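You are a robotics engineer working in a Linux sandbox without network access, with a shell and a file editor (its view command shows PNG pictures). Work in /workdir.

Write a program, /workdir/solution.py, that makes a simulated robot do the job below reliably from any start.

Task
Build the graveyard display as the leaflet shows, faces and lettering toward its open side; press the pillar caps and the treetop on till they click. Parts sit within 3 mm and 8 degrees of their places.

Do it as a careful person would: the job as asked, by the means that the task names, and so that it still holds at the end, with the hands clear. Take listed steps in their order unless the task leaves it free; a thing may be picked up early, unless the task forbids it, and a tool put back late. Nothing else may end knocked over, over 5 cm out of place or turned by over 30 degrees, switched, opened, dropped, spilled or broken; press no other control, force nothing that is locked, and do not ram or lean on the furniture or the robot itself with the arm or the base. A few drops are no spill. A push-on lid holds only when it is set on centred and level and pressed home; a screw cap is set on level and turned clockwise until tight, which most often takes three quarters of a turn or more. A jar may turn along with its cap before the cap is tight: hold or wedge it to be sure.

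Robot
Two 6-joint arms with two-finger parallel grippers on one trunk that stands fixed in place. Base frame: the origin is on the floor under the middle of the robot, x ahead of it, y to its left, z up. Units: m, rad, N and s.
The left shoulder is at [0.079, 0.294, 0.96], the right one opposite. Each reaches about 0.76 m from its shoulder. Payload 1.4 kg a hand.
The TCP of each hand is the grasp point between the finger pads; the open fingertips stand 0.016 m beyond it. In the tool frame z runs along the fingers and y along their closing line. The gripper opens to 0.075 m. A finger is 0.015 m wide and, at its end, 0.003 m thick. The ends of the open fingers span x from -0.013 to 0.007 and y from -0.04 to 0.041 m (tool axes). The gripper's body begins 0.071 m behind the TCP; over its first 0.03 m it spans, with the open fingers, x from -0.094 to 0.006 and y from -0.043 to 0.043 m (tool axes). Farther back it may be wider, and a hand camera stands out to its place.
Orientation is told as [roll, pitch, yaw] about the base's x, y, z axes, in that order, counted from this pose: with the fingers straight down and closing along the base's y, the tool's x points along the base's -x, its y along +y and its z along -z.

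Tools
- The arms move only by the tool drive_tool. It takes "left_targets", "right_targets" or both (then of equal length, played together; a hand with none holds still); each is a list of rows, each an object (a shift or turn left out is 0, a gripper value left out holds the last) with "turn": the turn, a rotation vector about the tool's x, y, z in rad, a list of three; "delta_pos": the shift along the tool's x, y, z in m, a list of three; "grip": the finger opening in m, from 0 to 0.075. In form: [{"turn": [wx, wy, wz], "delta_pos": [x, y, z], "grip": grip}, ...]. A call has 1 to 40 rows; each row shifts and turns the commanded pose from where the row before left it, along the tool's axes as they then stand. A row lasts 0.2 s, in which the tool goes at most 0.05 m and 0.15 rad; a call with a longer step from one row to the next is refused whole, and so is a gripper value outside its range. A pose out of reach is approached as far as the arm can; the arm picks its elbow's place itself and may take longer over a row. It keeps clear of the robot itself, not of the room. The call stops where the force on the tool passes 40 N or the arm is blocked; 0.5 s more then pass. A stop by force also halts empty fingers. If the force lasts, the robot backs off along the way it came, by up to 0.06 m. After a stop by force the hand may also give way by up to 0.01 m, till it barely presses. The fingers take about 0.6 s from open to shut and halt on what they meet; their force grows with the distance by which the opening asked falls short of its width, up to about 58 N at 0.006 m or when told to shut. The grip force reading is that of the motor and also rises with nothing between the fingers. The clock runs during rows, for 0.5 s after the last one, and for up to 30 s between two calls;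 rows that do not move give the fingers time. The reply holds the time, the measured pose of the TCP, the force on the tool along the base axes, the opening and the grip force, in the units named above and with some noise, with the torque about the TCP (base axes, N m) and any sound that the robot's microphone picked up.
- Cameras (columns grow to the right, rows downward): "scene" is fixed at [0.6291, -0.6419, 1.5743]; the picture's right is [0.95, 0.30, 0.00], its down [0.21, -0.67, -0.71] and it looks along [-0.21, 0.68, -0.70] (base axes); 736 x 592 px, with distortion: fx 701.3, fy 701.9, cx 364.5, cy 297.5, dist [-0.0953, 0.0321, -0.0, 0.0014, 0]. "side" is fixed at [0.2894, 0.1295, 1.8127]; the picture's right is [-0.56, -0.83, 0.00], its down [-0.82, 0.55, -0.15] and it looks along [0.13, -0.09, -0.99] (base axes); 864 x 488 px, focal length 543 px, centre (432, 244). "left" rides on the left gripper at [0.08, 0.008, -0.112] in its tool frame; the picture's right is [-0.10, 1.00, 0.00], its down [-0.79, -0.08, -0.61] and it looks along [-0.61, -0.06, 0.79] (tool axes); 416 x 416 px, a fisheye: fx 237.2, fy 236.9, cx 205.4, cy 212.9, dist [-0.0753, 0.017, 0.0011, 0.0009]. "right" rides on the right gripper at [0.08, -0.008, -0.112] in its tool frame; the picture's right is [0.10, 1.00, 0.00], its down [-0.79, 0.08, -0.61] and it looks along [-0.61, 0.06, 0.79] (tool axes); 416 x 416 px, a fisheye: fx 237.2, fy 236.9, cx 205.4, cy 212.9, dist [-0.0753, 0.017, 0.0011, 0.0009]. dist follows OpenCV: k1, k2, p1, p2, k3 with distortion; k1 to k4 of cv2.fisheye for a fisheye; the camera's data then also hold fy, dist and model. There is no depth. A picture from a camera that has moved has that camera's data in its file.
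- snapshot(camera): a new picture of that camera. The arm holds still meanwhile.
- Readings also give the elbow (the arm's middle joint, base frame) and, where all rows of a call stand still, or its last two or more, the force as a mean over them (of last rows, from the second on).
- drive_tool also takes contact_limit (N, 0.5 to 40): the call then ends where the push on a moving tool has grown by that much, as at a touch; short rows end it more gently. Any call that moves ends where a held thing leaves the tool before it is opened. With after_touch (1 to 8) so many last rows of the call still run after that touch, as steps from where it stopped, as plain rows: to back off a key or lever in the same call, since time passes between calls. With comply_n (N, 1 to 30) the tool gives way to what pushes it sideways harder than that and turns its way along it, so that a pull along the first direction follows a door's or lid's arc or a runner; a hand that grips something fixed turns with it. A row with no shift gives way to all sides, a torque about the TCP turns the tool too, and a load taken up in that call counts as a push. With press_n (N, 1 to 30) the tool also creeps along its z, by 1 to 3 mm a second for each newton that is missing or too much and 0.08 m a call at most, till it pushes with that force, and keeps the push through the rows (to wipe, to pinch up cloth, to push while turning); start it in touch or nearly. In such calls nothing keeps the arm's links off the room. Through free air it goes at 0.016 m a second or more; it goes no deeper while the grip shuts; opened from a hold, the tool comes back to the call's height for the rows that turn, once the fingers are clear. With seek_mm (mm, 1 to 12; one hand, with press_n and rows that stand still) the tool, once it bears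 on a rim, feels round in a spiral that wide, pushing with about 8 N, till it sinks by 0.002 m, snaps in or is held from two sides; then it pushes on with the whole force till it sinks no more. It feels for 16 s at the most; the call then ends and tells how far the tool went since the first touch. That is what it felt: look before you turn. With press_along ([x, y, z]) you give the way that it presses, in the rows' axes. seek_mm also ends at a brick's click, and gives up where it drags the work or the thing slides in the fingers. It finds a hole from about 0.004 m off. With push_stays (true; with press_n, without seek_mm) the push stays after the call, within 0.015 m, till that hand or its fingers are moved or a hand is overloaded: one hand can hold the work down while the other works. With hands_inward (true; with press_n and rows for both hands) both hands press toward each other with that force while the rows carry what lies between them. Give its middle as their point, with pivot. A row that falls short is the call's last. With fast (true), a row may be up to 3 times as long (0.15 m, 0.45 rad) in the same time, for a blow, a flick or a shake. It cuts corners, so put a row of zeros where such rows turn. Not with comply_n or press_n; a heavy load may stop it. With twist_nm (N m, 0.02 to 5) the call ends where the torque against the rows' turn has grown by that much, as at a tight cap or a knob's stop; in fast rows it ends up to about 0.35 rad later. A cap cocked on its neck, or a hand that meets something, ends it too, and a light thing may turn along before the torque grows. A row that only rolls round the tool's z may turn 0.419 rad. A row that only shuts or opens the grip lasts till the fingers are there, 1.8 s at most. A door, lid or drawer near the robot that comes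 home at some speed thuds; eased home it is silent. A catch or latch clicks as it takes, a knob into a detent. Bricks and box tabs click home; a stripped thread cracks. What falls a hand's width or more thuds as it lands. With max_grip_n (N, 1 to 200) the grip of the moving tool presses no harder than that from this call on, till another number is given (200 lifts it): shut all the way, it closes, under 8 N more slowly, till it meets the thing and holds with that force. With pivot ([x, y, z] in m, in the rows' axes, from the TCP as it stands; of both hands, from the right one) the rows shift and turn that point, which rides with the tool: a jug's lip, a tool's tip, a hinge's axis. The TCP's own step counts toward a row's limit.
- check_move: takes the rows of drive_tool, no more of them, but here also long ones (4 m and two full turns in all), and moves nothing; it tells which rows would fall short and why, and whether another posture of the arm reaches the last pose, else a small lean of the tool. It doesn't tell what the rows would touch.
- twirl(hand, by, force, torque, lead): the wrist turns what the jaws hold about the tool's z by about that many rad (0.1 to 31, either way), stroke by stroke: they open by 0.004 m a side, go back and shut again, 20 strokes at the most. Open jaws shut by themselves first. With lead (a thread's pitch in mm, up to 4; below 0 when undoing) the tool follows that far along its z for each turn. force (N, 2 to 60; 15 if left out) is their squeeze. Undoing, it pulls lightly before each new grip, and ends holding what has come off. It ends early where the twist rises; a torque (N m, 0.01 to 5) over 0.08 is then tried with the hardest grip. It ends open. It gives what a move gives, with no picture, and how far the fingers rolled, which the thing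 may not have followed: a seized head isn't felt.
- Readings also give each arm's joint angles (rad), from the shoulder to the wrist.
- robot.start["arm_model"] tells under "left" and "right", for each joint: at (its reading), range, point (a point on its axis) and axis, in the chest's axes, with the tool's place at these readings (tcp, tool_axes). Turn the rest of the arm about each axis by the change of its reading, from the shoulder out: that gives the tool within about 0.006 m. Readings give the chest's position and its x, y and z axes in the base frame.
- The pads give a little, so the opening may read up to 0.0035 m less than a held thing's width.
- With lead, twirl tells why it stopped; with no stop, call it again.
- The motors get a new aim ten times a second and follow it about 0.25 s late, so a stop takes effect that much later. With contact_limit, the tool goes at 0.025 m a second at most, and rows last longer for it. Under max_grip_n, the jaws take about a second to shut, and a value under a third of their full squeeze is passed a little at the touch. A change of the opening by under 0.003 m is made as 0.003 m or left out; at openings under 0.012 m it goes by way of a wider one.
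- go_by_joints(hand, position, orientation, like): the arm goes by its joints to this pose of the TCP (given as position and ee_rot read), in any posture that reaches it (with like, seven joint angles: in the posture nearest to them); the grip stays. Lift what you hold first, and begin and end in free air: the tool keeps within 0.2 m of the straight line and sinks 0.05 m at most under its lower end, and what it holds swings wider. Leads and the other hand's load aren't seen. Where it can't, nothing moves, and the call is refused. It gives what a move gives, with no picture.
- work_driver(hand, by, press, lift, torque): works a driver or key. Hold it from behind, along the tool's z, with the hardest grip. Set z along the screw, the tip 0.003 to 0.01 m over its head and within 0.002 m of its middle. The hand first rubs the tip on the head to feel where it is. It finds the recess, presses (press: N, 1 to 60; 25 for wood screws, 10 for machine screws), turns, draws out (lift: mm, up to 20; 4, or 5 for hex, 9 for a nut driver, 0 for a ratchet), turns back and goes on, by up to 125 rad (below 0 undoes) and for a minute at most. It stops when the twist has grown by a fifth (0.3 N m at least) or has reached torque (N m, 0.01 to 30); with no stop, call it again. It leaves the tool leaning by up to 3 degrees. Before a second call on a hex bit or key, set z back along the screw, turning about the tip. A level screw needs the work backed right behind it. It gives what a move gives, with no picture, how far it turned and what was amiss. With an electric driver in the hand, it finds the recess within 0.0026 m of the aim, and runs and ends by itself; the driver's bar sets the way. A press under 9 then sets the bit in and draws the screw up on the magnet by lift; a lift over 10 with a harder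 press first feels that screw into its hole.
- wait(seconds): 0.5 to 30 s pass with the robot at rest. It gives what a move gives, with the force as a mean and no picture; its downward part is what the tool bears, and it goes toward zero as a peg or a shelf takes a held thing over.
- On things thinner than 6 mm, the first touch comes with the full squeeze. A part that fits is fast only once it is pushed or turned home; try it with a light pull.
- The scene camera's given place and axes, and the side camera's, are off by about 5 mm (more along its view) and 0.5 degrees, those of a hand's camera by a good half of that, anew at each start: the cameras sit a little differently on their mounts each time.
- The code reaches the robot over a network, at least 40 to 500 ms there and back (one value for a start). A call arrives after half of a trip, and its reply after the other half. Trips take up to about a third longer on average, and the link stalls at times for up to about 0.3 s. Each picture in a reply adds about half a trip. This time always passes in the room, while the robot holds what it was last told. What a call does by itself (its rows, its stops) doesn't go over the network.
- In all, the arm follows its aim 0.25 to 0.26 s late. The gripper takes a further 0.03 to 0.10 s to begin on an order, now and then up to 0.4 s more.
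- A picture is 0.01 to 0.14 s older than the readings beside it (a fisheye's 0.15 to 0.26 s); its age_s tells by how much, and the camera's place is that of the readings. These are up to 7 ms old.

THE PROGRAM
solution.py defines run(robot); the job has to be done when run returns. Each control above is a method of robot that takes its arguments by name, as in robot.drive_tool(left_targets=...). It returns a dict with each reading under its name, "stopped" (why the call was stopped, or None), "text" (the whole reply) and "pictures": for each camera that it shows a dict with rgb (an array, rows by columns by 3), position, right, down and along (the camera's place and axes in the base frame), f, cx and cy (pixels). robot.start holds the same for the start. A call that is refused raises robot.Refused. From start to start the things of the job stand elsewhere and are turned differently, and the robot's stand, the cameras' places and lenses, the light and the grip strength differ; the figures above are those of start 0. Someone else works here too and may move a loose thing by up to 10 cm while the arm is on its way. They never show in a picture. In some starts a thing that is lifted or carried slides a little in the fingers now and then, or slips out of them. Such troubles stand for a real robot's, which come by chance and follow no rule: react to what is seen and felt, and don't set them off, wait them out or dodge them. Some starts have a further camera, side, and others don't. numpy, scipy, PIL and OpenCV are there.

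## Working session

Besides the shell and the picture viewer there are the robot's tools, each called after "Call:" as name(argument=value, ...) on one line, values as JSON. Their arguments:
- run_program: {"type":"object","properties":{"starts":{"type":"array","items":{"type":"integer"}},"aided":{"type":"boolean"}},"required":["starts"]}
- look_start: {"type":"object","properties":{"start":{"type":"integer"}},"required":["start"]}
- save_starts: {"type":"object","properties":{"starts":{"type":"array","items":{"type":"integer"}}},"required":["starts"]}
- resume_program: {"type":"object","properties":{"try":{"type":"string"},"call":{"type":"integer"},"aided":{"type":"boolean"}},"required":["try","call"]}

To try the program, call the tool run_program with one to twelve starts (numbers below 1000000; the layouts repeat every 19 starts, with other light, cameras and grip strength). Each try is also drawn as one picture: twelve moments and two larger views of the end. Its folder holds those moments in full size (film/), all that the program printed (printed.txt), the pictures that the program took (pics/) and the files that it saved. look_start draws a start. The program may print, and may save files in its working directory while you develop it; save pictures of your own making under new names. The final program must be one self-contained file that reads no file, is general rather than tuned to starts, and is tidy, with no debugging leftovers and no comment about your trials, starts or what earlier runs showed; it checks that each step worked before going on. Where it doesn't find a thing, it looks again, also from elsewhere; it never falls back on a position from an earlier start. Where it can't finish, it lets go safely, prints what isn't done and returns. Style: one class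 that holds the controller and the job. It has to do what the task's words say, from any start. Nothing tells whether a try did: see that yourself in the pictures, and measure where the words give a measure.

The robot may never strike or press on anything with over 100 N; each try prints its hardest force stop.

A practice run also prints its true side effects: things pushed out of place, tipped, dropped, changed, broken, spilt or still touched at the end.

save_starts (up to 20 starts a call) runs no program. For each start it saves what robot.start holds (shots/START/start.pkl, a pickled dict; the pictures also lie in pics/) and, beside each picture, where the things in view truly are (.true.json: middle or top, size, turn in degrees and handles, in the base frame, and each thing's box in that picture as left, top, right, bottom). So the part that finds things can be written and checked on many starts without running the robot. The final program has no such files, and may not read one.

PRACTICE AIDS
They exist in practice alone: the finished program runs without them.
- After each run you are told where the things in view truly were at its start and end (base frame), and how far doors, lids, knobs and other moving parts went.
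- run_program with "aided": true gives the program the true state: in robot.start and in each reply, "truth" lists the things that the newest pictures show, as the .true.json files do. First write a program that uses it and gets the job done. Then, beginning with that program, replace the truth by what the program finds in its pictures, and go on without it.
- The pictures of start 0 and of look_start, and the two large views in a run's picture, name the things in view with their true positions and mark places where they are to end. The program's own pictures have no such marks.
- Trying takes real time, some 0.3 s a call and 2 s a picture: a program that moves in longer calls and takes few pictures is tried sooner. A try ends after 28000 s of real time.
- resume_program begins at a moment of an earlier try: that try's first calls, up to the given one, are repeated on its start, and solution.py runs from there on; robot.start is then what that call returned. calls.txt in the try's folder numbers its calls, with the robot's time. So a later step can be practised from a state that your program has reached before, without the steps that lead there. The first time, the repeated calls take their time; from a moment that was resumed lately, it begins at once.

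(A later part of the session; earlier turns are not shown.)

```bash
cd /workdir && cat src/g_plan.py && cat tmp/e30.py && cat tools/dev.py
```

```text
    # ------------------------------------------------------------ planning

    def obstacles(self, without=()):
        """All that an arm must keep clear of, but for the table's top and the other arm.

        The more often the task in hand has failed, the closer the hand may come; it may even brush the kit's own parts."""
        leeway = min(self.busy.failures if self.busy else 0, 5) * 0.5 * MM
        out, margin = [make_obstacle(BEAM, np.eye(4), 0.01 - 4 * leeway)], max(5 * MM - 6 * leeway, 0)
        if not self.rack.lost:
            out.append(make_obstacle(FURNITURE, self.where(self.rack), margin))
        return out + [make_obstacle(thing.kind.bulk, self.where(thing), margin if thing is self.leaflet else -leeway)
                      for thing in self.things if thing not in without and not thing.lost]

    def other(self, arm):
        return self.arms[arm is self.arms[0]]

    def arm_obstacle(self, arm, posture, gap, margin):
        middles, radii = self.arm_balls(arm, posture[None], gap, False)
        corners = middles[:, 0].T[:, None] + radii[:, None, None] * np.vstack([np.eye(3), -np.eye(3)])
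        return make_obstacle(model([solid(corners.reshape(-1, 3) / MM, "hand")]), np.eye(4), margin)

    @staticmethod
    def posture(arm):
        return arm.angles + flaw_table(arm.side, arm.angles, arm.way) @ arm.flaws

    @staticmethod
    def arm_balls(arm, postures, gap, fine, load=None):
        frames = arm.root.place @ arm_frames(arm.side, postures)
        groups = LINK_BALLS + [(6, hand_balls([arm.side], gap, fine))]
        if load is not None:
            groups.append((6, np.c_[load, np.zeros(len(load))]))
        return (np.concatenate([carried(frames[:, link], balls) for link, balls in groups], 2),
                np.concatenate([balls[:, 3] for _, balls in groups]).astype(np.float32))

    def room_for(self, arm, postures, gap, obstacles, fine=True, load=None, horizon=0.012):
        """The room that the arm has in each posture. The fingertips may come closer to the table than to things."""
        middles, radii = self.arm_balls(arm, postures, gap, fine, load)
        heights = middles[2] - radii - TABLE
        over_table = np.where((radii > 0) | (not fine), heights, np.minimum(3 * heights + MM, heights + 6 * MM)).min(1)
        from_root = (np.hypot(*(middles[:2, :, 13:] - arm.root.place[:2, 3, None, None])) - radii[13:] - 0.085).min(1)
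        return np.min([over_table, from_root, clearance(middles, radii + WRIST_SWAY * fine * (radii > 0.03), obstacles, horizon)], 0)

    @staticmethod
    def strain(arm, tools):
        """Postures for tool poses, and a cost that grows without bound toward the ends of the arm's range."""
        postures, spare = solve_arm(arm.side, inverse(arm.root.place) @ tools)
        margin = np.minimum(postures - JOINT_LOW - np.maximum(arm.flaws[6:12], 0),
                            JOINT_HIGH - postures + np.minimum(arm.flaws[6:12], 0)).min(-1)
        with np.errstate(divide="ignore"):
            slack = np.maximum(spare - 0.3 * MM, 0)
            return postures, 0.05 / np.maximum(margin - 0.03, 0) + 0.08 / np.sqrt(slack) + (7 * MM / (slack + MM)) ** 2

    def stance(self, thing):
        """The pose by which a thing is taken: a panel that leans in the rack counts as upright under its top."""
        place = self.where(thing)
        return turned_about(place, apply(place, Z * 0.039), least_turn(place[:3, 2], Z)) if thing.parent is self.rack else place

    def grasps_for(self, thing):
        grasps, arm = grasp_table(thing.kind), thing.parent
        return with_hold(grasps, inverse(thing.place), arm.gap + MM, arm.pinch) if arm in self.arms else grasps

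    def odd_grasps(self, thing):
        """The usual pinches, and more that are made up from random attitudes in which the hand gets to the thing."""
        place, chance, count, kind, usual = self.stance(thing), self.chance, 20000, thing.kind, grasp_table(thing.kind)
        families = [([tool] * 2, width, spot) for tool, width, spot in zip(usual.tools[:, 0], usual.widths, usual.spots)]
        obstacles, tools = self.obstacles([thing]), np.tile(np.eye(4), (count, 1, 1))
        pinches = list(product(kind.pinches, pad_spots(kind)[::2]))
        for arm, level in product(self.arms, (False, True)):
            outward = place[:3, 3] - arm.root.place[:3, 3]
            if level:
                angles = chance.normal((0, -1.28, 0), (0.2, 0.08, 0.15), (count, 3))
            else:
                angles = np.c_[chance.normal(size=count) * chance.choice([0.3, 1.3], count), -chance.uniform(-0.3, 1.5, count),
                               chance.uniform(-2, 2, count) * chance.choice([0.3, 1], count)]
            angles[:, 0] += np.arctan2(outward[1], outward[0])
            tools[:, :3, :3] = place[:3, :3].T @ Rotation.from_euler("ZYZ", angles).as_matrix() @ DOWNWARD
            for (middle, yaw, width), spot in product(kind.tips, [PAD_EDGE]) if level else pinches:
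                middle, gaps = np.multiply(middle, MM), np.full(count, width * MM + OPENING)
                tools[:, :3, 3] = middle - tools[:, :3, :3] @ spot
                lines = settled_lines(kind, yaw, tools[:, :3, 1])
                postures, strain = self.strain(arm, place @ tools)
                kept = np.flatnonzero((np.sum(lines * tools[:, :3, 1], 1) > np.cos((14 if kind.rights or level else 38) * DEG))
                                      & ((tools[:, 2, 0] < -0.85) | (not level)) & (strain < 30)
                                      & (lowest_of_hand(place @ tools, gaps) > TABLE))[:700]
                if len(kept):
                    for k in kept[self.room_for(arm, postures[kept], gaps[0], obstacles, False) > MM][:400 // len(kind.pinches)]:
                        settled = turned_about(tools[k], middle, least_turn(tools[k, :3, 1], lines[k]))
                        families.append(([settled, tools[k].copy()], width * MM, spot))
        return make_grasps(kind, families)

    def make_station(self, grasps, place, care=1.0, extra=0.0, source=False, seat=None):
        """A pose at which a thing is taken up or put down, with hopeful costs of all grasps of both arms there."""
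        tools = place @ grasps.tools
        slant = np.abs((place @ grasps.held)[..., 2, 1])
        hopeful = (slant < (0.3 if seat and not source else 0.65)) & (tools[..., 2, 2] < -0.15) & (source | ~grasps.leaning)
        tools = tools[hopeful]
        shared = ((grasps.costs + extra + 12 * slant)[hopeful] + care * 2.5 * (1 + tools[:, 2, 2])
                  + np.where(lowest_of_hand(tools, grasps.openings[hopeful]) < TABLE, np.inf, 0))
        if seat and not source:
            shared += 5 * (tools[:, 2] @ CAMERA_MOUNTS[1][:, 3] + seat.depth + 0.007 < TABLE + LOW_VIEW)
        if seat and seat.name == "treetop" and not source:
            shared += 5 * (np.linalg.norm(tools[:, :2] @ CAMERA_MOUNTS[1][:, 3] - place[:2, 3], axis=1) < 0.025)
        if seat and seat.kind.name == "cap" and not source:
            overhang = np.linalg.norm(tools[:, :2] @ (-0.044, 0, -0.24, 1) - place[:2, 3], axis=1)
            shared += np.where(overhang < 0.08, (overhang / 0.06) ** 4, np.inf)
        costs = np.full((2,) + hopeful.shape, np.inf, np.float32)
        for row, arm in zip(costs, self.arms):
            row[hopeful] = shared + care * self.strain(arm, tools)[1]
        return Record(place=place, costs=costs, checked=np.isinf(costs), best=costs.min(2), settles=None, seat=seat,
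                      rise=max(STAND_OFF, seat.depth + HOVER) if seat else STAND_OFF)

    def source_station(self, thing, grasps):
        """The station at which a thing is now. After failures chance has a say in the grasp."""
        seat = next((seat for seat in SEATS if seat.kind is thing.kind and self.occupant(seat) is thing), None)
        whims = self.chance.exponential(0.6 * thing.failures, (len(grasps.costs), 1))
        station = self.make_station(grasps, self.stance(thing), 0.5, whims, True, seat)
        for index, arm in enumerate(self.arms):
            if arm.held is thing:
                station.costs[:], station.checked[:] = np.inf, True
                station.costs[index, 0, 0] = 0
                station.best = station.costs.min(2)
        return station

    def check_station(self, station, grasps, index, beyond, obstacles):
        """Replace the most promising hopeful costs of one arm at a station by true ones."""
        arm = self.arms[index]
        promise = np.where(station.checked[index], np.inf, station.costs[index] + beyond[:, None]).ravel()
        chosen = np.argsort(promise)[:40]
        families, variants = np.unravel_index(chosen[np.isfinite(promise[chosen])], grasps.costs.shape)
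        for opening in np.unique(grasps.openings[families, variants]):
            at = tuple(k[grasps.openings[families, variants] == opening] for k in (families, variants))
            ways = approaches(station.place @ grasps.tools[at], station.rise)
            postures, strain = self.strain(arm, ways)
            room = self.room_for(arm, postures.reshape(-1, 6), opening, obstacles).reshape(len(ways), -1).min(0)
            with np.errstate(divide="ignore"):
                station.costs[index][at] += 3 * MM / np.maximum(room - 0.7 * MM, 0) - 0.26 + 0.2 * (strain.max(0) - strain[0])
            station.checked[index][at] = True
        station.best = station.costs.min(2)

    def free_spots(self, thing, obstacles):
        """Roomy spots on the table: one near each arm and one between them."""
        grid = np.stack(np.meshgrid(np.arange(-0.08, 0.48, 0.01), np.arange(-0.205, 0.05, 0.01), [0.008]), -1)
        points = apply(self.where(self.rack), grid.reshape(-1, 3))
        room = clearance(points.T[..., None], np.zeros(1), obstacles + self.reserved, 0.07) - thing.shape.radius
        spots = []
        for wish in ((0.42, 0.2), (0.42, -0.2), (0.38, 0.0)):
            score = np.where(room > 0.008, room - 0.2 * np.linalg.norm(points[:, :2] - wish, axis=1), -np.inf)
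            for spot in spots:
                score[np.linalg.norm(points[:, :2] - spot, axis=1) < 0.05] = -np.inf
            if np.isfinite(score.max()):
                spots.append(points[score.argmax(), :2])
        return spots

    def stopovers(self, thing, grasps, obstacles):
        """Stations where the thing can be set down and taken anew: on the table or, for a fence, in the rack."""
        kind, stations = thing.kind, []
        if kind.name == "fence":
            for slot in SLOTS:
                if slot.kind is kind and not self.occupant(slot):
                    stations.append(self.make_station(grasps, self.seat_pose(slot), seat=slot))
                    stations[-1].settles = self.make_station(grasps, self.seat_pose(slot), 0.5, source=True, seat=slot)
            return stations
        now, held = self.where(thing)[2, :3], thing.parent in self.arms
        ups = [Z] + (kind.rests[1:] if held or now[2] < -0.5 else [now] if now[2] < 0.9 else [])
        for x, y in self.free_spots(thing, obstacles):
            for up in ups:
                for yaw in np.arange(0, 360 / kind.turns if up is Z else 360, 30) * DEG:
                    place = resting(thing.shape, rot_z(yaw) @ turn(least_turn(up, Z)), x, y)
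                    stations.append(self.make_station(grasps, place, 0.5, 3.0 * (kind.name == "cross") if up is Z else 0.5))
                if up is Z and now[2] < 0.5 and kind.rights:
                    upright = stations[-1]
                    for yaw in np.arange(0, 360, 30) * DEG:
                        for lean in np.array([X, Y][:1 if kind.turns == ROUND else 2]) * kind.rights * DEG:
                            stations.append(self.make_station(grasps, resting(thing.shape, rot_z(yaw) @ turn(lean), x, y), 0.5, 1.0))
                            stations[-1].settles = upright
        return stations

    def plan(self, things, goals=None, seat=None, ignored=()):
        """The first move of the cheapest way to bring one of the things to a goal pose or else to any free spot."""
        moves = []
        for indirect, odd, enough in ((False, False, 7), (True, False, 14), (True, True, 0)):
            for thing in things:
                if odd and thing.parent in self.arms:
                    continue
                grasps = self.odd_grasps(thing) if odd else self.grasps_for(thing)
                stops = self.stopovers(thing, grasps, self.obstacles([thing])) if indirect or goals is None else []
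                ends = stops if goals is None else [self.make_station(grasps, goal, seat=seat) for goal in goals]
                move = ends and self.cheapest(grasps, self.source_station(thing, grasps), stops * indirect, ends,
                                              self.obstacles([thing, *ignored]))
                if move:
                    move.thing = thing
                    moves.append(move)
            if min((move.cost for move in moves), default=np.inf) < enough + 7 * (goals is None):
                break
        return min(moves, key=lambda move: move.cost, default=None)

    def make_room(self, things, goals, seat):
        """A move that takes a loose part out of the way of the hand that is to fetch one of the things."""
        ends = np.array([self.where(things[0])] + ([self.seat_pose(seat)] if seat else []))[:, :3, 3]
        loose = [thing for thing in self.parts if not thing.lost and thing not in [*things, *self.seated.values()]]
        loose.sort(key=lambda thing: np.linalg.norm(ends - self.where(thing)[:3, 3], axis=1).min())
        for count in (1, 2, 4, 8):
            move = self.plan(things, goals, seat, loose[:count])
            if move:
                postures = self.strain(move.arm, approaches(np.array([self.stance(move.thing) @ move.grasp, move.tool]), move.lift))[0]
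                blockers = [thing for thing in loose[:count] if self.room_for(move.arm, postures.reshape(-1, 6), move.opening, [
                    make_obstacle(thing.kind.bulk, self.where(thing))]).min() < 2 * MM]
                self.reserved += [self.arm_obstacle(move.arm, posture, move.opening, 0.01) for posture in postures[0]]
                return self.plan(blockers) if blockers else move
        return None

    def any_way_down(self, thing):
        """A move that lays a held thing on the table in whatever attitude leaves it least far to fall."""
        arm, obstacles, count, moves = thing.parent, self.obstacles([thing]), 6000, []
        tools, gaps = np.tile(np.eye(4), (count, 1, 1)), np.full(count, arm.gap + OPENING)
        tools[:, :3, :3] = Rotation.random(count, random_state=self.chance).as_matrix()
        places = tools @ thing.place
        lowest = np.minimum((places[:, 2, :3] @ thing.shape.corners.T).min(1) + places[:, 2, 3], lowest_of_hand(tools, gaps) - 2 * MM)
        middles = places[:, :3] @ np.r_[thing.shape.middle, 1]
        for x, y in self.free_spots(thing, obstacles):
            tools[:, :3, 3] = np.c_[x - middles[:, 0], y - middles[:, 1], TABLE - lowest]
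< truncated lines 222-264 >
...[:, :3, 3] * [1, 1, 0] / np.linalg.norm(tools[:, :2, 3], axis=1, keepdims=True)
        back, rise, drawn = self.chance.random((3, 60, 1)) ** 2
        tools[:, :3, 3] += 0.14 * rise * Z + 0.16 * drawn * inward - 0.06 * back * tools[:, :3, 2]
        nodes += lift ** 2 * [0, -0.9, 0, 0, 0, 0] + (1.3 * fold - 0.3) * lift * [0, -0.4, 0.9, -0.6, 0, 0]
        nodes[:60] = solve_arm(arm.side, tools)[0]
        nodes[100:] += self.chance.normal(size=(30, 6)) * [0.2, 0.1, 0.1, 0.3, 0.3, 0.4]
        return np.clip(nodes, JOINT_LOW + 0.12, JOINT_HIGH - 0.12)

    def route(self, arm, goal, gap, strictness):
        """Postures that lead to the goal posture clear of everything, or None."""
        ends, other = np.array([self.posture(arm), goal]), self.other(arm)
        obstacles = self.obstacles([arm.held]) + [self.arm_obstacle(other, self.posture(other), other.gap, 0.03)]
        load = apply(arm.held.place, arm.held.kind.points) if arm.held else None
        weights = np.array([0.5, 0.5, 0.4, 0.25, 0.2, 0.08])

        def room_at(postures, late):
            """The room in each posture, with the fingers as they are now or, late on the way, as they are to be."""
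            room = np.zeros(len(postures))
            for chosen, width in ((~late, arm.gap), (late, gap)):
                if chosen.any():
                    room[chosen] = self.room_for(arm, postures[chosen], width, obstacles, False, load, 0.03)
            return room

        def lack(postures):
            """How much of the wanted room each posture lacks; no end of it where there is too little."""
            distances = np.linalg.norm((postures[:, None] - ends) * weights, axis=-1)
            wanted = np.minimum(0.028, (at_ends + 0.35 * distances).min(1))
            room = room_at(postures, distances[:, 1] < distances[:, 0])
            return np.where(room < np.minimum(strictness * wanted, wanted) - 2.5 * MM, 100, np.maximum(wanted - room, 0))

        at_ends = room_at(ends, np.array([False, True]))
        nodes = self.waypoints(arm, ends)
        nodes = np.vstack([ends, nodes[lack(nodes) < 0.03 * (1 - strictness)]])
        lengths = np.linalg.norm((nodes[:, None] - nodes) * weights, axis=-1)
        costs, unchecked = lengths + 0.04, np.ones(lengths.shape, bool)
        for tries in range(100):
            total, before = shortest_path(costs + 0.01 * tries * unchecked, indices=1, return_predecessors=True)
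            if total[0] > 100:
                return None
            path = [0]
            while path[-1] != 1:
                path.append(before[path[-1]])
            legs = [leg for leg in zip(path, path[1:]) if unchecked[leg]]
            if not legs:
                return nodes[path]
            for a, b in legs:
                postures = np.linspace(nodes[a], nodes[b], int(lengths[a, b] / 0.012) + 2)
                costs[a, b] = costs[b, a] = costs[a, b] + 15 * lack(postures).max()
                unchecked[a, b] = unchecked[b, a] = False
        return None

STRATS = [('S0', 12, None), ('S1', 12, 3.0), ('S2', 8, 2.0), ('S3', 6, 1.5)]
class T(Dev):
    pics = False
    def set_grip(s, arm, gap, **o):
        if o.get('max_grip_n') == 12: o['max_grip_n'] = s.P[1]
        return Dev.set_grip(s, arm, gap, **o)
    def note(s, what, *a):
        if what in ('pull', 'trouble', 'reply', 'grip'): Dev.note(s, what, *a)
    def draw_out(self, arm, start, slant, width):
        out = slant * [1, 1, 0] / norm(slant[:2]); aim, force, level, log = start, 2.5, 0, []
        side = self.P[2]
        for _ in range(24):
            risen = (self.where(arm) - start)[2, 3]
            if risen > (13 if arm.gap < width + 0.5 * MM else 28) * MM or force > 12: break
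            if risen > level + 4.5 * MM and arm.gap > width:
                aim, force, level = shifted(start, -0.035 * slant * (1 - 0.14 / max(norm(slant), 0.14))), 2, risen
            lat = 0.5 * norm(slant) * force * (force > 2) if side is None else side * (arm.gap > width) * (force > 2) * (0.6 if level else 1)
            self.press(arm, self.readings_for(arm, shifted(aim, Z * risen)), force * Z + lat * out, apply(self.where(arm), arm.pinch))
            d = (self.where(arm) - start)[:3, 3] * 1e3
            self.say(f'    pull {force:.1f} lat {lat:.1f} gap {arm.gap*1e3:.1f} sq {arm.squeeze} out {d@out:.1f} up {d[2]:.1f}')
            self.last = (force, d @ out, d[2], d[2] - risen * 1e3, _ + 1); self.top = max(self.top, force)
            force += 0.7 if side is None else 0.5
        self.send(arm, [arm.command] * 5, grip=0, max_grip_n=200)

def run(robot):
    pickle.dump({c: robot.start['pictures'][c] for c in ('left', 'right')}, open('lenses.pkl', 'wb')); s = T(robot)
    s.survey(); s.keep('')
    rng = np.random.default_rng(int(abs(robot.start['left_ft_force'][0]) * 1000 + abs(robot.start['right_ft_force'][1]) * 77))
    todo = [(P, lean) for P in STRATS for lean in (19, 26)]
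    for k in rng.permutation(len(todo)):
        s.P, lean = todo[k]; s.top = 0; s.last = None
        try:
            slots = [sl for sl in SLOTS[:3] if s.occupant(sl) and s.seat_pose(sl)[0, 3] < 0.56]
            if not slots: break
            slot = min(slots, key=lambda sl: abs(s.seat_pose(sl)[0, 3] - 0.52)); t = s.busy = s.occupant(slot); g = s.grasps_for(t); arm = s.arms[0]
            src, end = s.source_station(t, g), s.make_station(g, s.seat_pose(slot), seat=slot)
            tools = s.stance(t) @ g.tools; lam = np.arcsin(np.abs(tools[..., 2, 1]) / np.hypot(tools[..., 2, 1], 1e-9 + np.hypot(tools[..., 0, 1], tools[..., 1, 1]))) / DEG
            bad = (np.abs(lam - lean) > 1) | (tools[..., 0, 2] < 0.1); src.costs[:, bad] = np.inf; src.costs[1] = np.inf; src.checked |= np.isinf(src.costs); src.best = src.costs.min(2)
            m = s.cheapest(g, src, [], [end], s.obstacles([t]))
            if not m: s.say('no move', lean); continue
            m.thing = t; s.say('TRIAL', s.P, lean, 'tilt', round(180 - lean_of(m.tool) / DEG))
            s.take(t, m); slip = difference(inverse(t.place), m.held) * D6
            s.say('RESULT', s.P[0], lean, 'top %.1f' % s.top, 'last', f1(s.last), 'slip', f1(slip))
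            m.held = inverse(t.place); m.tool = s.seat_pose(slot) @ pose(rotation=(inverse(s.seat_pose(slot)) @ m.tool @ t.place)[:3, :3]) @ m.held
            m.tool = pose(s.seat_pose(slot)[:3, 3], rot_z(yaw_of(s.seat_pose(slot)) + np.pi * (abs(wrap(yaw_of(s.where(t)) - yaw_of(s.seat_pose(slot)), 2 * np.pi)) > 1.5))) @ m.held
            s.place(t, slot, m)
        except RuntimeError as e:
            s.say('RESULT', s.P[0], lean, 'top %.1f' % s.top, 'last', f1(s.last) if s.last else '', 'FAIL', e)
            if s.arms[0].held: s.let_go(s.arms[0]); s.lose(t)
            s.retreat(s.arms[0])
    s.finish()


# ======================= dev harness
import pickle, os, time, resource
np.set_printoptions(precision=2, suppress=True, linewidth=200)
T0, LIMIT = time.time(), 4500
D6 = np.array([1e3] * 3 + [1 / DEG] * 3)
def extra(r): return [l for l in r['text'].split('\n') if not (l.startswith(('left_', 'right_', 'chest', 't:', 'drive_tool t', 'wait t', 'go_by_joints t', 'stops so far')) or 'joints allow' in l)]
def show(im, s=4, g=0.7):
    im = (255 * (np.clip(im, 0, 255) / 255.) ** g).astype(np.uint8)[::-1, ::-1, ::-1]
    return cv2.resize(im, None, fx=s, fy=s, interpolation=cv2.INTER_CUBIC if s >= 1 else cv2.INTER_AREA)
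def trio(v, c, s=3):
    b = c.box; return np.hstack([show(v.image[b[1]:b[3], b[0]:b[2]], s), show(c.painting, s), show(128 + 3 * c.error * v.usable[b[1]:b[3], b[0]:b[2], None], s, 1)])
class Tap:
    def __init__(s, robot): s.r = robot; s.start = robot.start; s.Refused = robot.Refused; s.n = 0; s.truth = robot.start.get('truth'); s.t = 0; s.pic = None
    def __getattr__(s, name):
        f = getattr(s.r, name)
        def g(**k):
            r = f(**k); s.n += 1; s.t = r.get('t', s.t)
            if r.get('truth'): s.truth = r['truth']
            if name == 'snapshot': s.pic = r['pictures'][k['camera']]
            return r
        return g
NAMES = {'plinth': 'plinth', 'yellow': 'yellow pumpkin', 'orange': 'orange pumpkin', 'mound': 'mound', 'cross': 'cross', 'headstone': 'headstone', 'doll': 'doll', 'ghost': 'ghost', 'trunk': 'trunk', 'pillar': 'pillar', 'fence': 'fence'}
def truths(T):
    T = T['things'] if isinstance(T, dict) else T
    return [([v for k, v in NAMES.items() if k in t['name']][0], pose([*t['centre'][:2], t['centre'][2] - t['size'][2] / 2], rot_z(t['yaw'] * DEG))) for t in T]
MIDS = {'yellow pumpkin': (0, 0, .012), 'orange pumpkin': (0, 0, .0145), 'doll': (0, -.0025, .0225), 'ghost': (0, 0, .0195)}
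def f1(a): return '[' + ' '.join('%.1f' % x for x in np.ravel(a)) + ']'
class Dev(Builder):
    pics = True
    def __init__(s, robot): Builder.__init__(s, Tap(robot))
    def follow(s, arm, path, rest=0, free=True, **o):
        a0, c0 = arm.angles.copy(), arm.command.copy(); s.sent = []
        r = Builder.follow(s, arm, path, rest, free, **o)
        with open('moves.pkl', 'ab') as f: pickle.dump(dict(n=s.robot.n, side=arm.side, a0=a0, c0=c0, path=np.array(path), sent=np.array(s.sent), a1=arm.angles.copy(), c1=arm.command.copy(), rest=rest, free=free, lags=arm.lags.copy(), force=arm.force, held=bool(arm.held)), f)
        s.sent = []
        return r
    def send(s, arm, commands, grip=None, **o): s.sent = getattr(s, 'sent', []) + list(commands); return Builder.send(s, arm, commands, grip, **o)
    def put(s, k, T, sp): t = [t for t in s.all(k) if t.lost][0]; s.reset(t, None, T, sp); t.faced = True; return t
    def from_truth(s):
        for k, T in truths(s.robot.truth):
            T[2, 3] = TABLE + (.004 if k in ('fence', 'cross', 'trunk') else 0)
            if k == 'doll': T = T @ pose((0, .0025, 0))
            s.put(k, T, [2, 2, .1, .06, .06, 1] if k != 'plinth' else [1, 1, .01, .01, .01, .6])
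        f = s.all('fence'); P = np.mean([t.place for t in f], 0); P = pose([*P[:2, 3], TABLE], f[0].place[:3, :3] @ rot_z(np.pi * (f[0].place[1, 0] > 0))); s.put('rack', P, [2, 2, .1, .06, .06, 1])
        s.put('stand', P @ pose((.3885, .003, 0)), [2, 2, .1, .06, .06, 1]); s.put('leaflet', P @ pose((.19, .105, 0)), [1] * 6)
    def all(s, k): return [t for t in s.things if t.kind.name == k]
    def say(s, *a): print(s.robot.n, *a)
    def bearing(s, arm, p): d = np.asarray(p)[:2] - arm_root(arm.side)[:2, 3]; return np.arctan2(d[1], d[0])

    def note(s, what, *a):
        if what == 'track':
            v, t, f = a
            s.say(' ', t.kind.name, f'q{f.misfit:.2f} s{f.surprise:.1f} b{f.backing:.2f}' if f else 'none', s.err(t), *(['held', f1(t.place[:3, 3] * 1e3)] if t is v.arm.held else []))
            if f and s.pics: b = f.copy.box; cv2.imwrite(f'{s.robot.n:03d}_{t.kind.name.split()[0]}.png', trio(v, f.copy, min(3, 300 / max(b[2] - b[0], b[3] - b[1]))))
        elif what == 'reply':
            e = extra(a[0])
            if e or a[0]['stopped']: s.say('  !', a[0]['stopped'], e)
        elif what == 'lag':
            if a[1] > 25: s.say('  lag', f1(a[0] * 1e3), 's%.0f' % a[1])
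        elif what == 'opinion': s.say('  opinion', a[0].kind.name, f'q{a[1].misfit:.2f} s{a[1].surprise:.1f} b{a[1].backing:.2f}', f1(a[2]))
        elif what == 'gap': s.say('GAP', a[0].kind.name, f1(s.where(a[0])[:3, 3] * 1e3), f'{a[1]:.0f}/{a[2]:.0f}')
        elif what == 'landed': s.say('  landed', f1(a[0] * D6), f1(a[1].force))
        elif what == 'grip': s.say(f'  grip {a[0].gap*1e3:.1f} of {a[1].width*1e3:.1f}, {a[0].squeeze} N')
        elif what in ('try', 'down', 'hover'): s.say(' ', what, f1(a[0] * 1e3 - [0, 0, a[2].depth * 1e3 * (what != 'down')]), 'aside', f1(a[1][:2] * 1e3), 'F', a[3].force[2])
        elif what == 'placed':
            d = difference(s.relate(s.plinth, a[0])[0], a[1].place) * D6; d[5] = wrap(d[5], 360 / a[0].kind.turns); s.say('PLACED', a[1].name, f1(d), *a[2:])
        elif what == 'found': s.say('FOUND', a[0].kind.name, f1(s.where(a[0])[:3, 3] * 1e3), 'up', f1(s.where(a[0])[2, :3]), 'yaw %.0f' % (yaw_of(s.where(a[0])) / DEG), f1(a[1]), s.err(a[0]))
        elif what == 'plan':
            t, name, m = a
            s.say(f'PLAN t{s.robot.t:.0f} cpu{time.process_time():.0f}', name + ('' if t.kind.name in name else ':' + t.kind.name), f1(s.where(t)[:2, 3] * 1e3), *([m.arm.name, f'cost {m.cost:.1f} DUMP {f1(m.tool[:3,3]*1e3)}' if not hasattr(m, 'grasp') else f'cost {m.cost:.1f} to {m.seat.name if m.seat else f1((m.tool@inverse(m.held))[:2,3]*1e3)} tilts {180-lean_of(s.where(t) @ m.grasp)/DEG:.0f} {180-lean_of(m.tool)/DEG:.0f} w{m.width*1e3:.0f} z{apply(m.held,m.spot)[2]*1e3:.0f} lean {m.leaning}'] if m else ['NONE']))
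        elif what == 'keep':
            s.keep(a[0])
            if time.time() - T0 > LIMIT: raise KeyboardInterrupt
        elif what == 'trouble': s.say('TROUBLE', a[0] if type(a[0]) is RuntimeError else 'BUG ' + __import__('traceback').format_exc(-4))
        else: s.say(what.upper() if what in ('trouble', 'drag', 'faced', 'audit') else '  ' + what, *[f1(x) if isinstance(x, np.ndarray) else '%.2f' % x if isinstance(x, float) else x for x in a])
    def err(s, t):
        T = s.robot.truth; T = T['things'] if isinstance(T, dict) else T or []
        C = [np.array(x['centre']) for x in T if t.kind.name.split()[0] in x['name']]; P = [np.array(x['centre']) for x in T if 'plinth' in x['name']]
        if P: s.true_plinth = P[0]
        if not C or not hasattr(s, 'true_plinth') or t is s.plinth: return ''
        c = apply(s.where(t), MIDS.get(t.kind.name, t.shape.middle)) - apply(s.where(s.plinth), [0, 0, .0135]) + s.true_plinth + [0, 0, .0005]
        return 'err' + f1((c - min(C, key=lambda x: norm(x - c))) * 1e3)
    def keep(s, tag):
        shared = {id(s.robot): ('robot', 0), **{id(k): ('kind', n) for n, k in KINDS.items()}, **{id(k.shape): ('shape', n) for n, k in KINDS.items()}, **{id(a.lens): ('lens', a.name) for a in s.arms}}
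        with open(f'state_{s.robot.n:04d}.pkl', 'wb') as f:
            P = pickle.Pickler(f); P.persistent_id = lambda o: shared.get(id(o)); P.dump((s.robot.n, s.__dict__))
def restored(cls, robot, path):
    s = cls.__new__(cls); U = pickle.Unpickler(open(path, 'rb')); run = os.path.dirname(path); tap = Tap(robot); L = {}
    def load(k):
        if k[0] == 'lens':
            if k[1] not in L: L[k[1]] = make_lens(pickle.load(open(run + '/lenses.pkl', 'rb'))[k[1]])
            return L[k[1]]
        return tap if k[0] == 'robot' else KINDS[k[1]] if k[0] == 'kind' else KINDS[k[1]].shape
    U.persistent_load = load; tap.n, d = U.load(); s.doubtful = False; s.__dict__.update(d)
    for a in s.arms:
        if not hasattr(a, 'aim'): a.lags, a.doubt, a.surprise = LAG_MEANS.copy(), np.diag(np.r_[np.zeros(6), LAG_SPREADS] ** 2), 0; s.rebase(a, a.command, 4)
    if robot.start.get('t'): __import__('shutil').copy(run + '/lenses.pkl', 'lenses.pkl')
    return s
def begin(robot):
    pickle.dump({c: robot.start['pictures'][c] for c in ('left', 'right')}, open('lenses.pkl', 'wb')); return Dev(robot)
```

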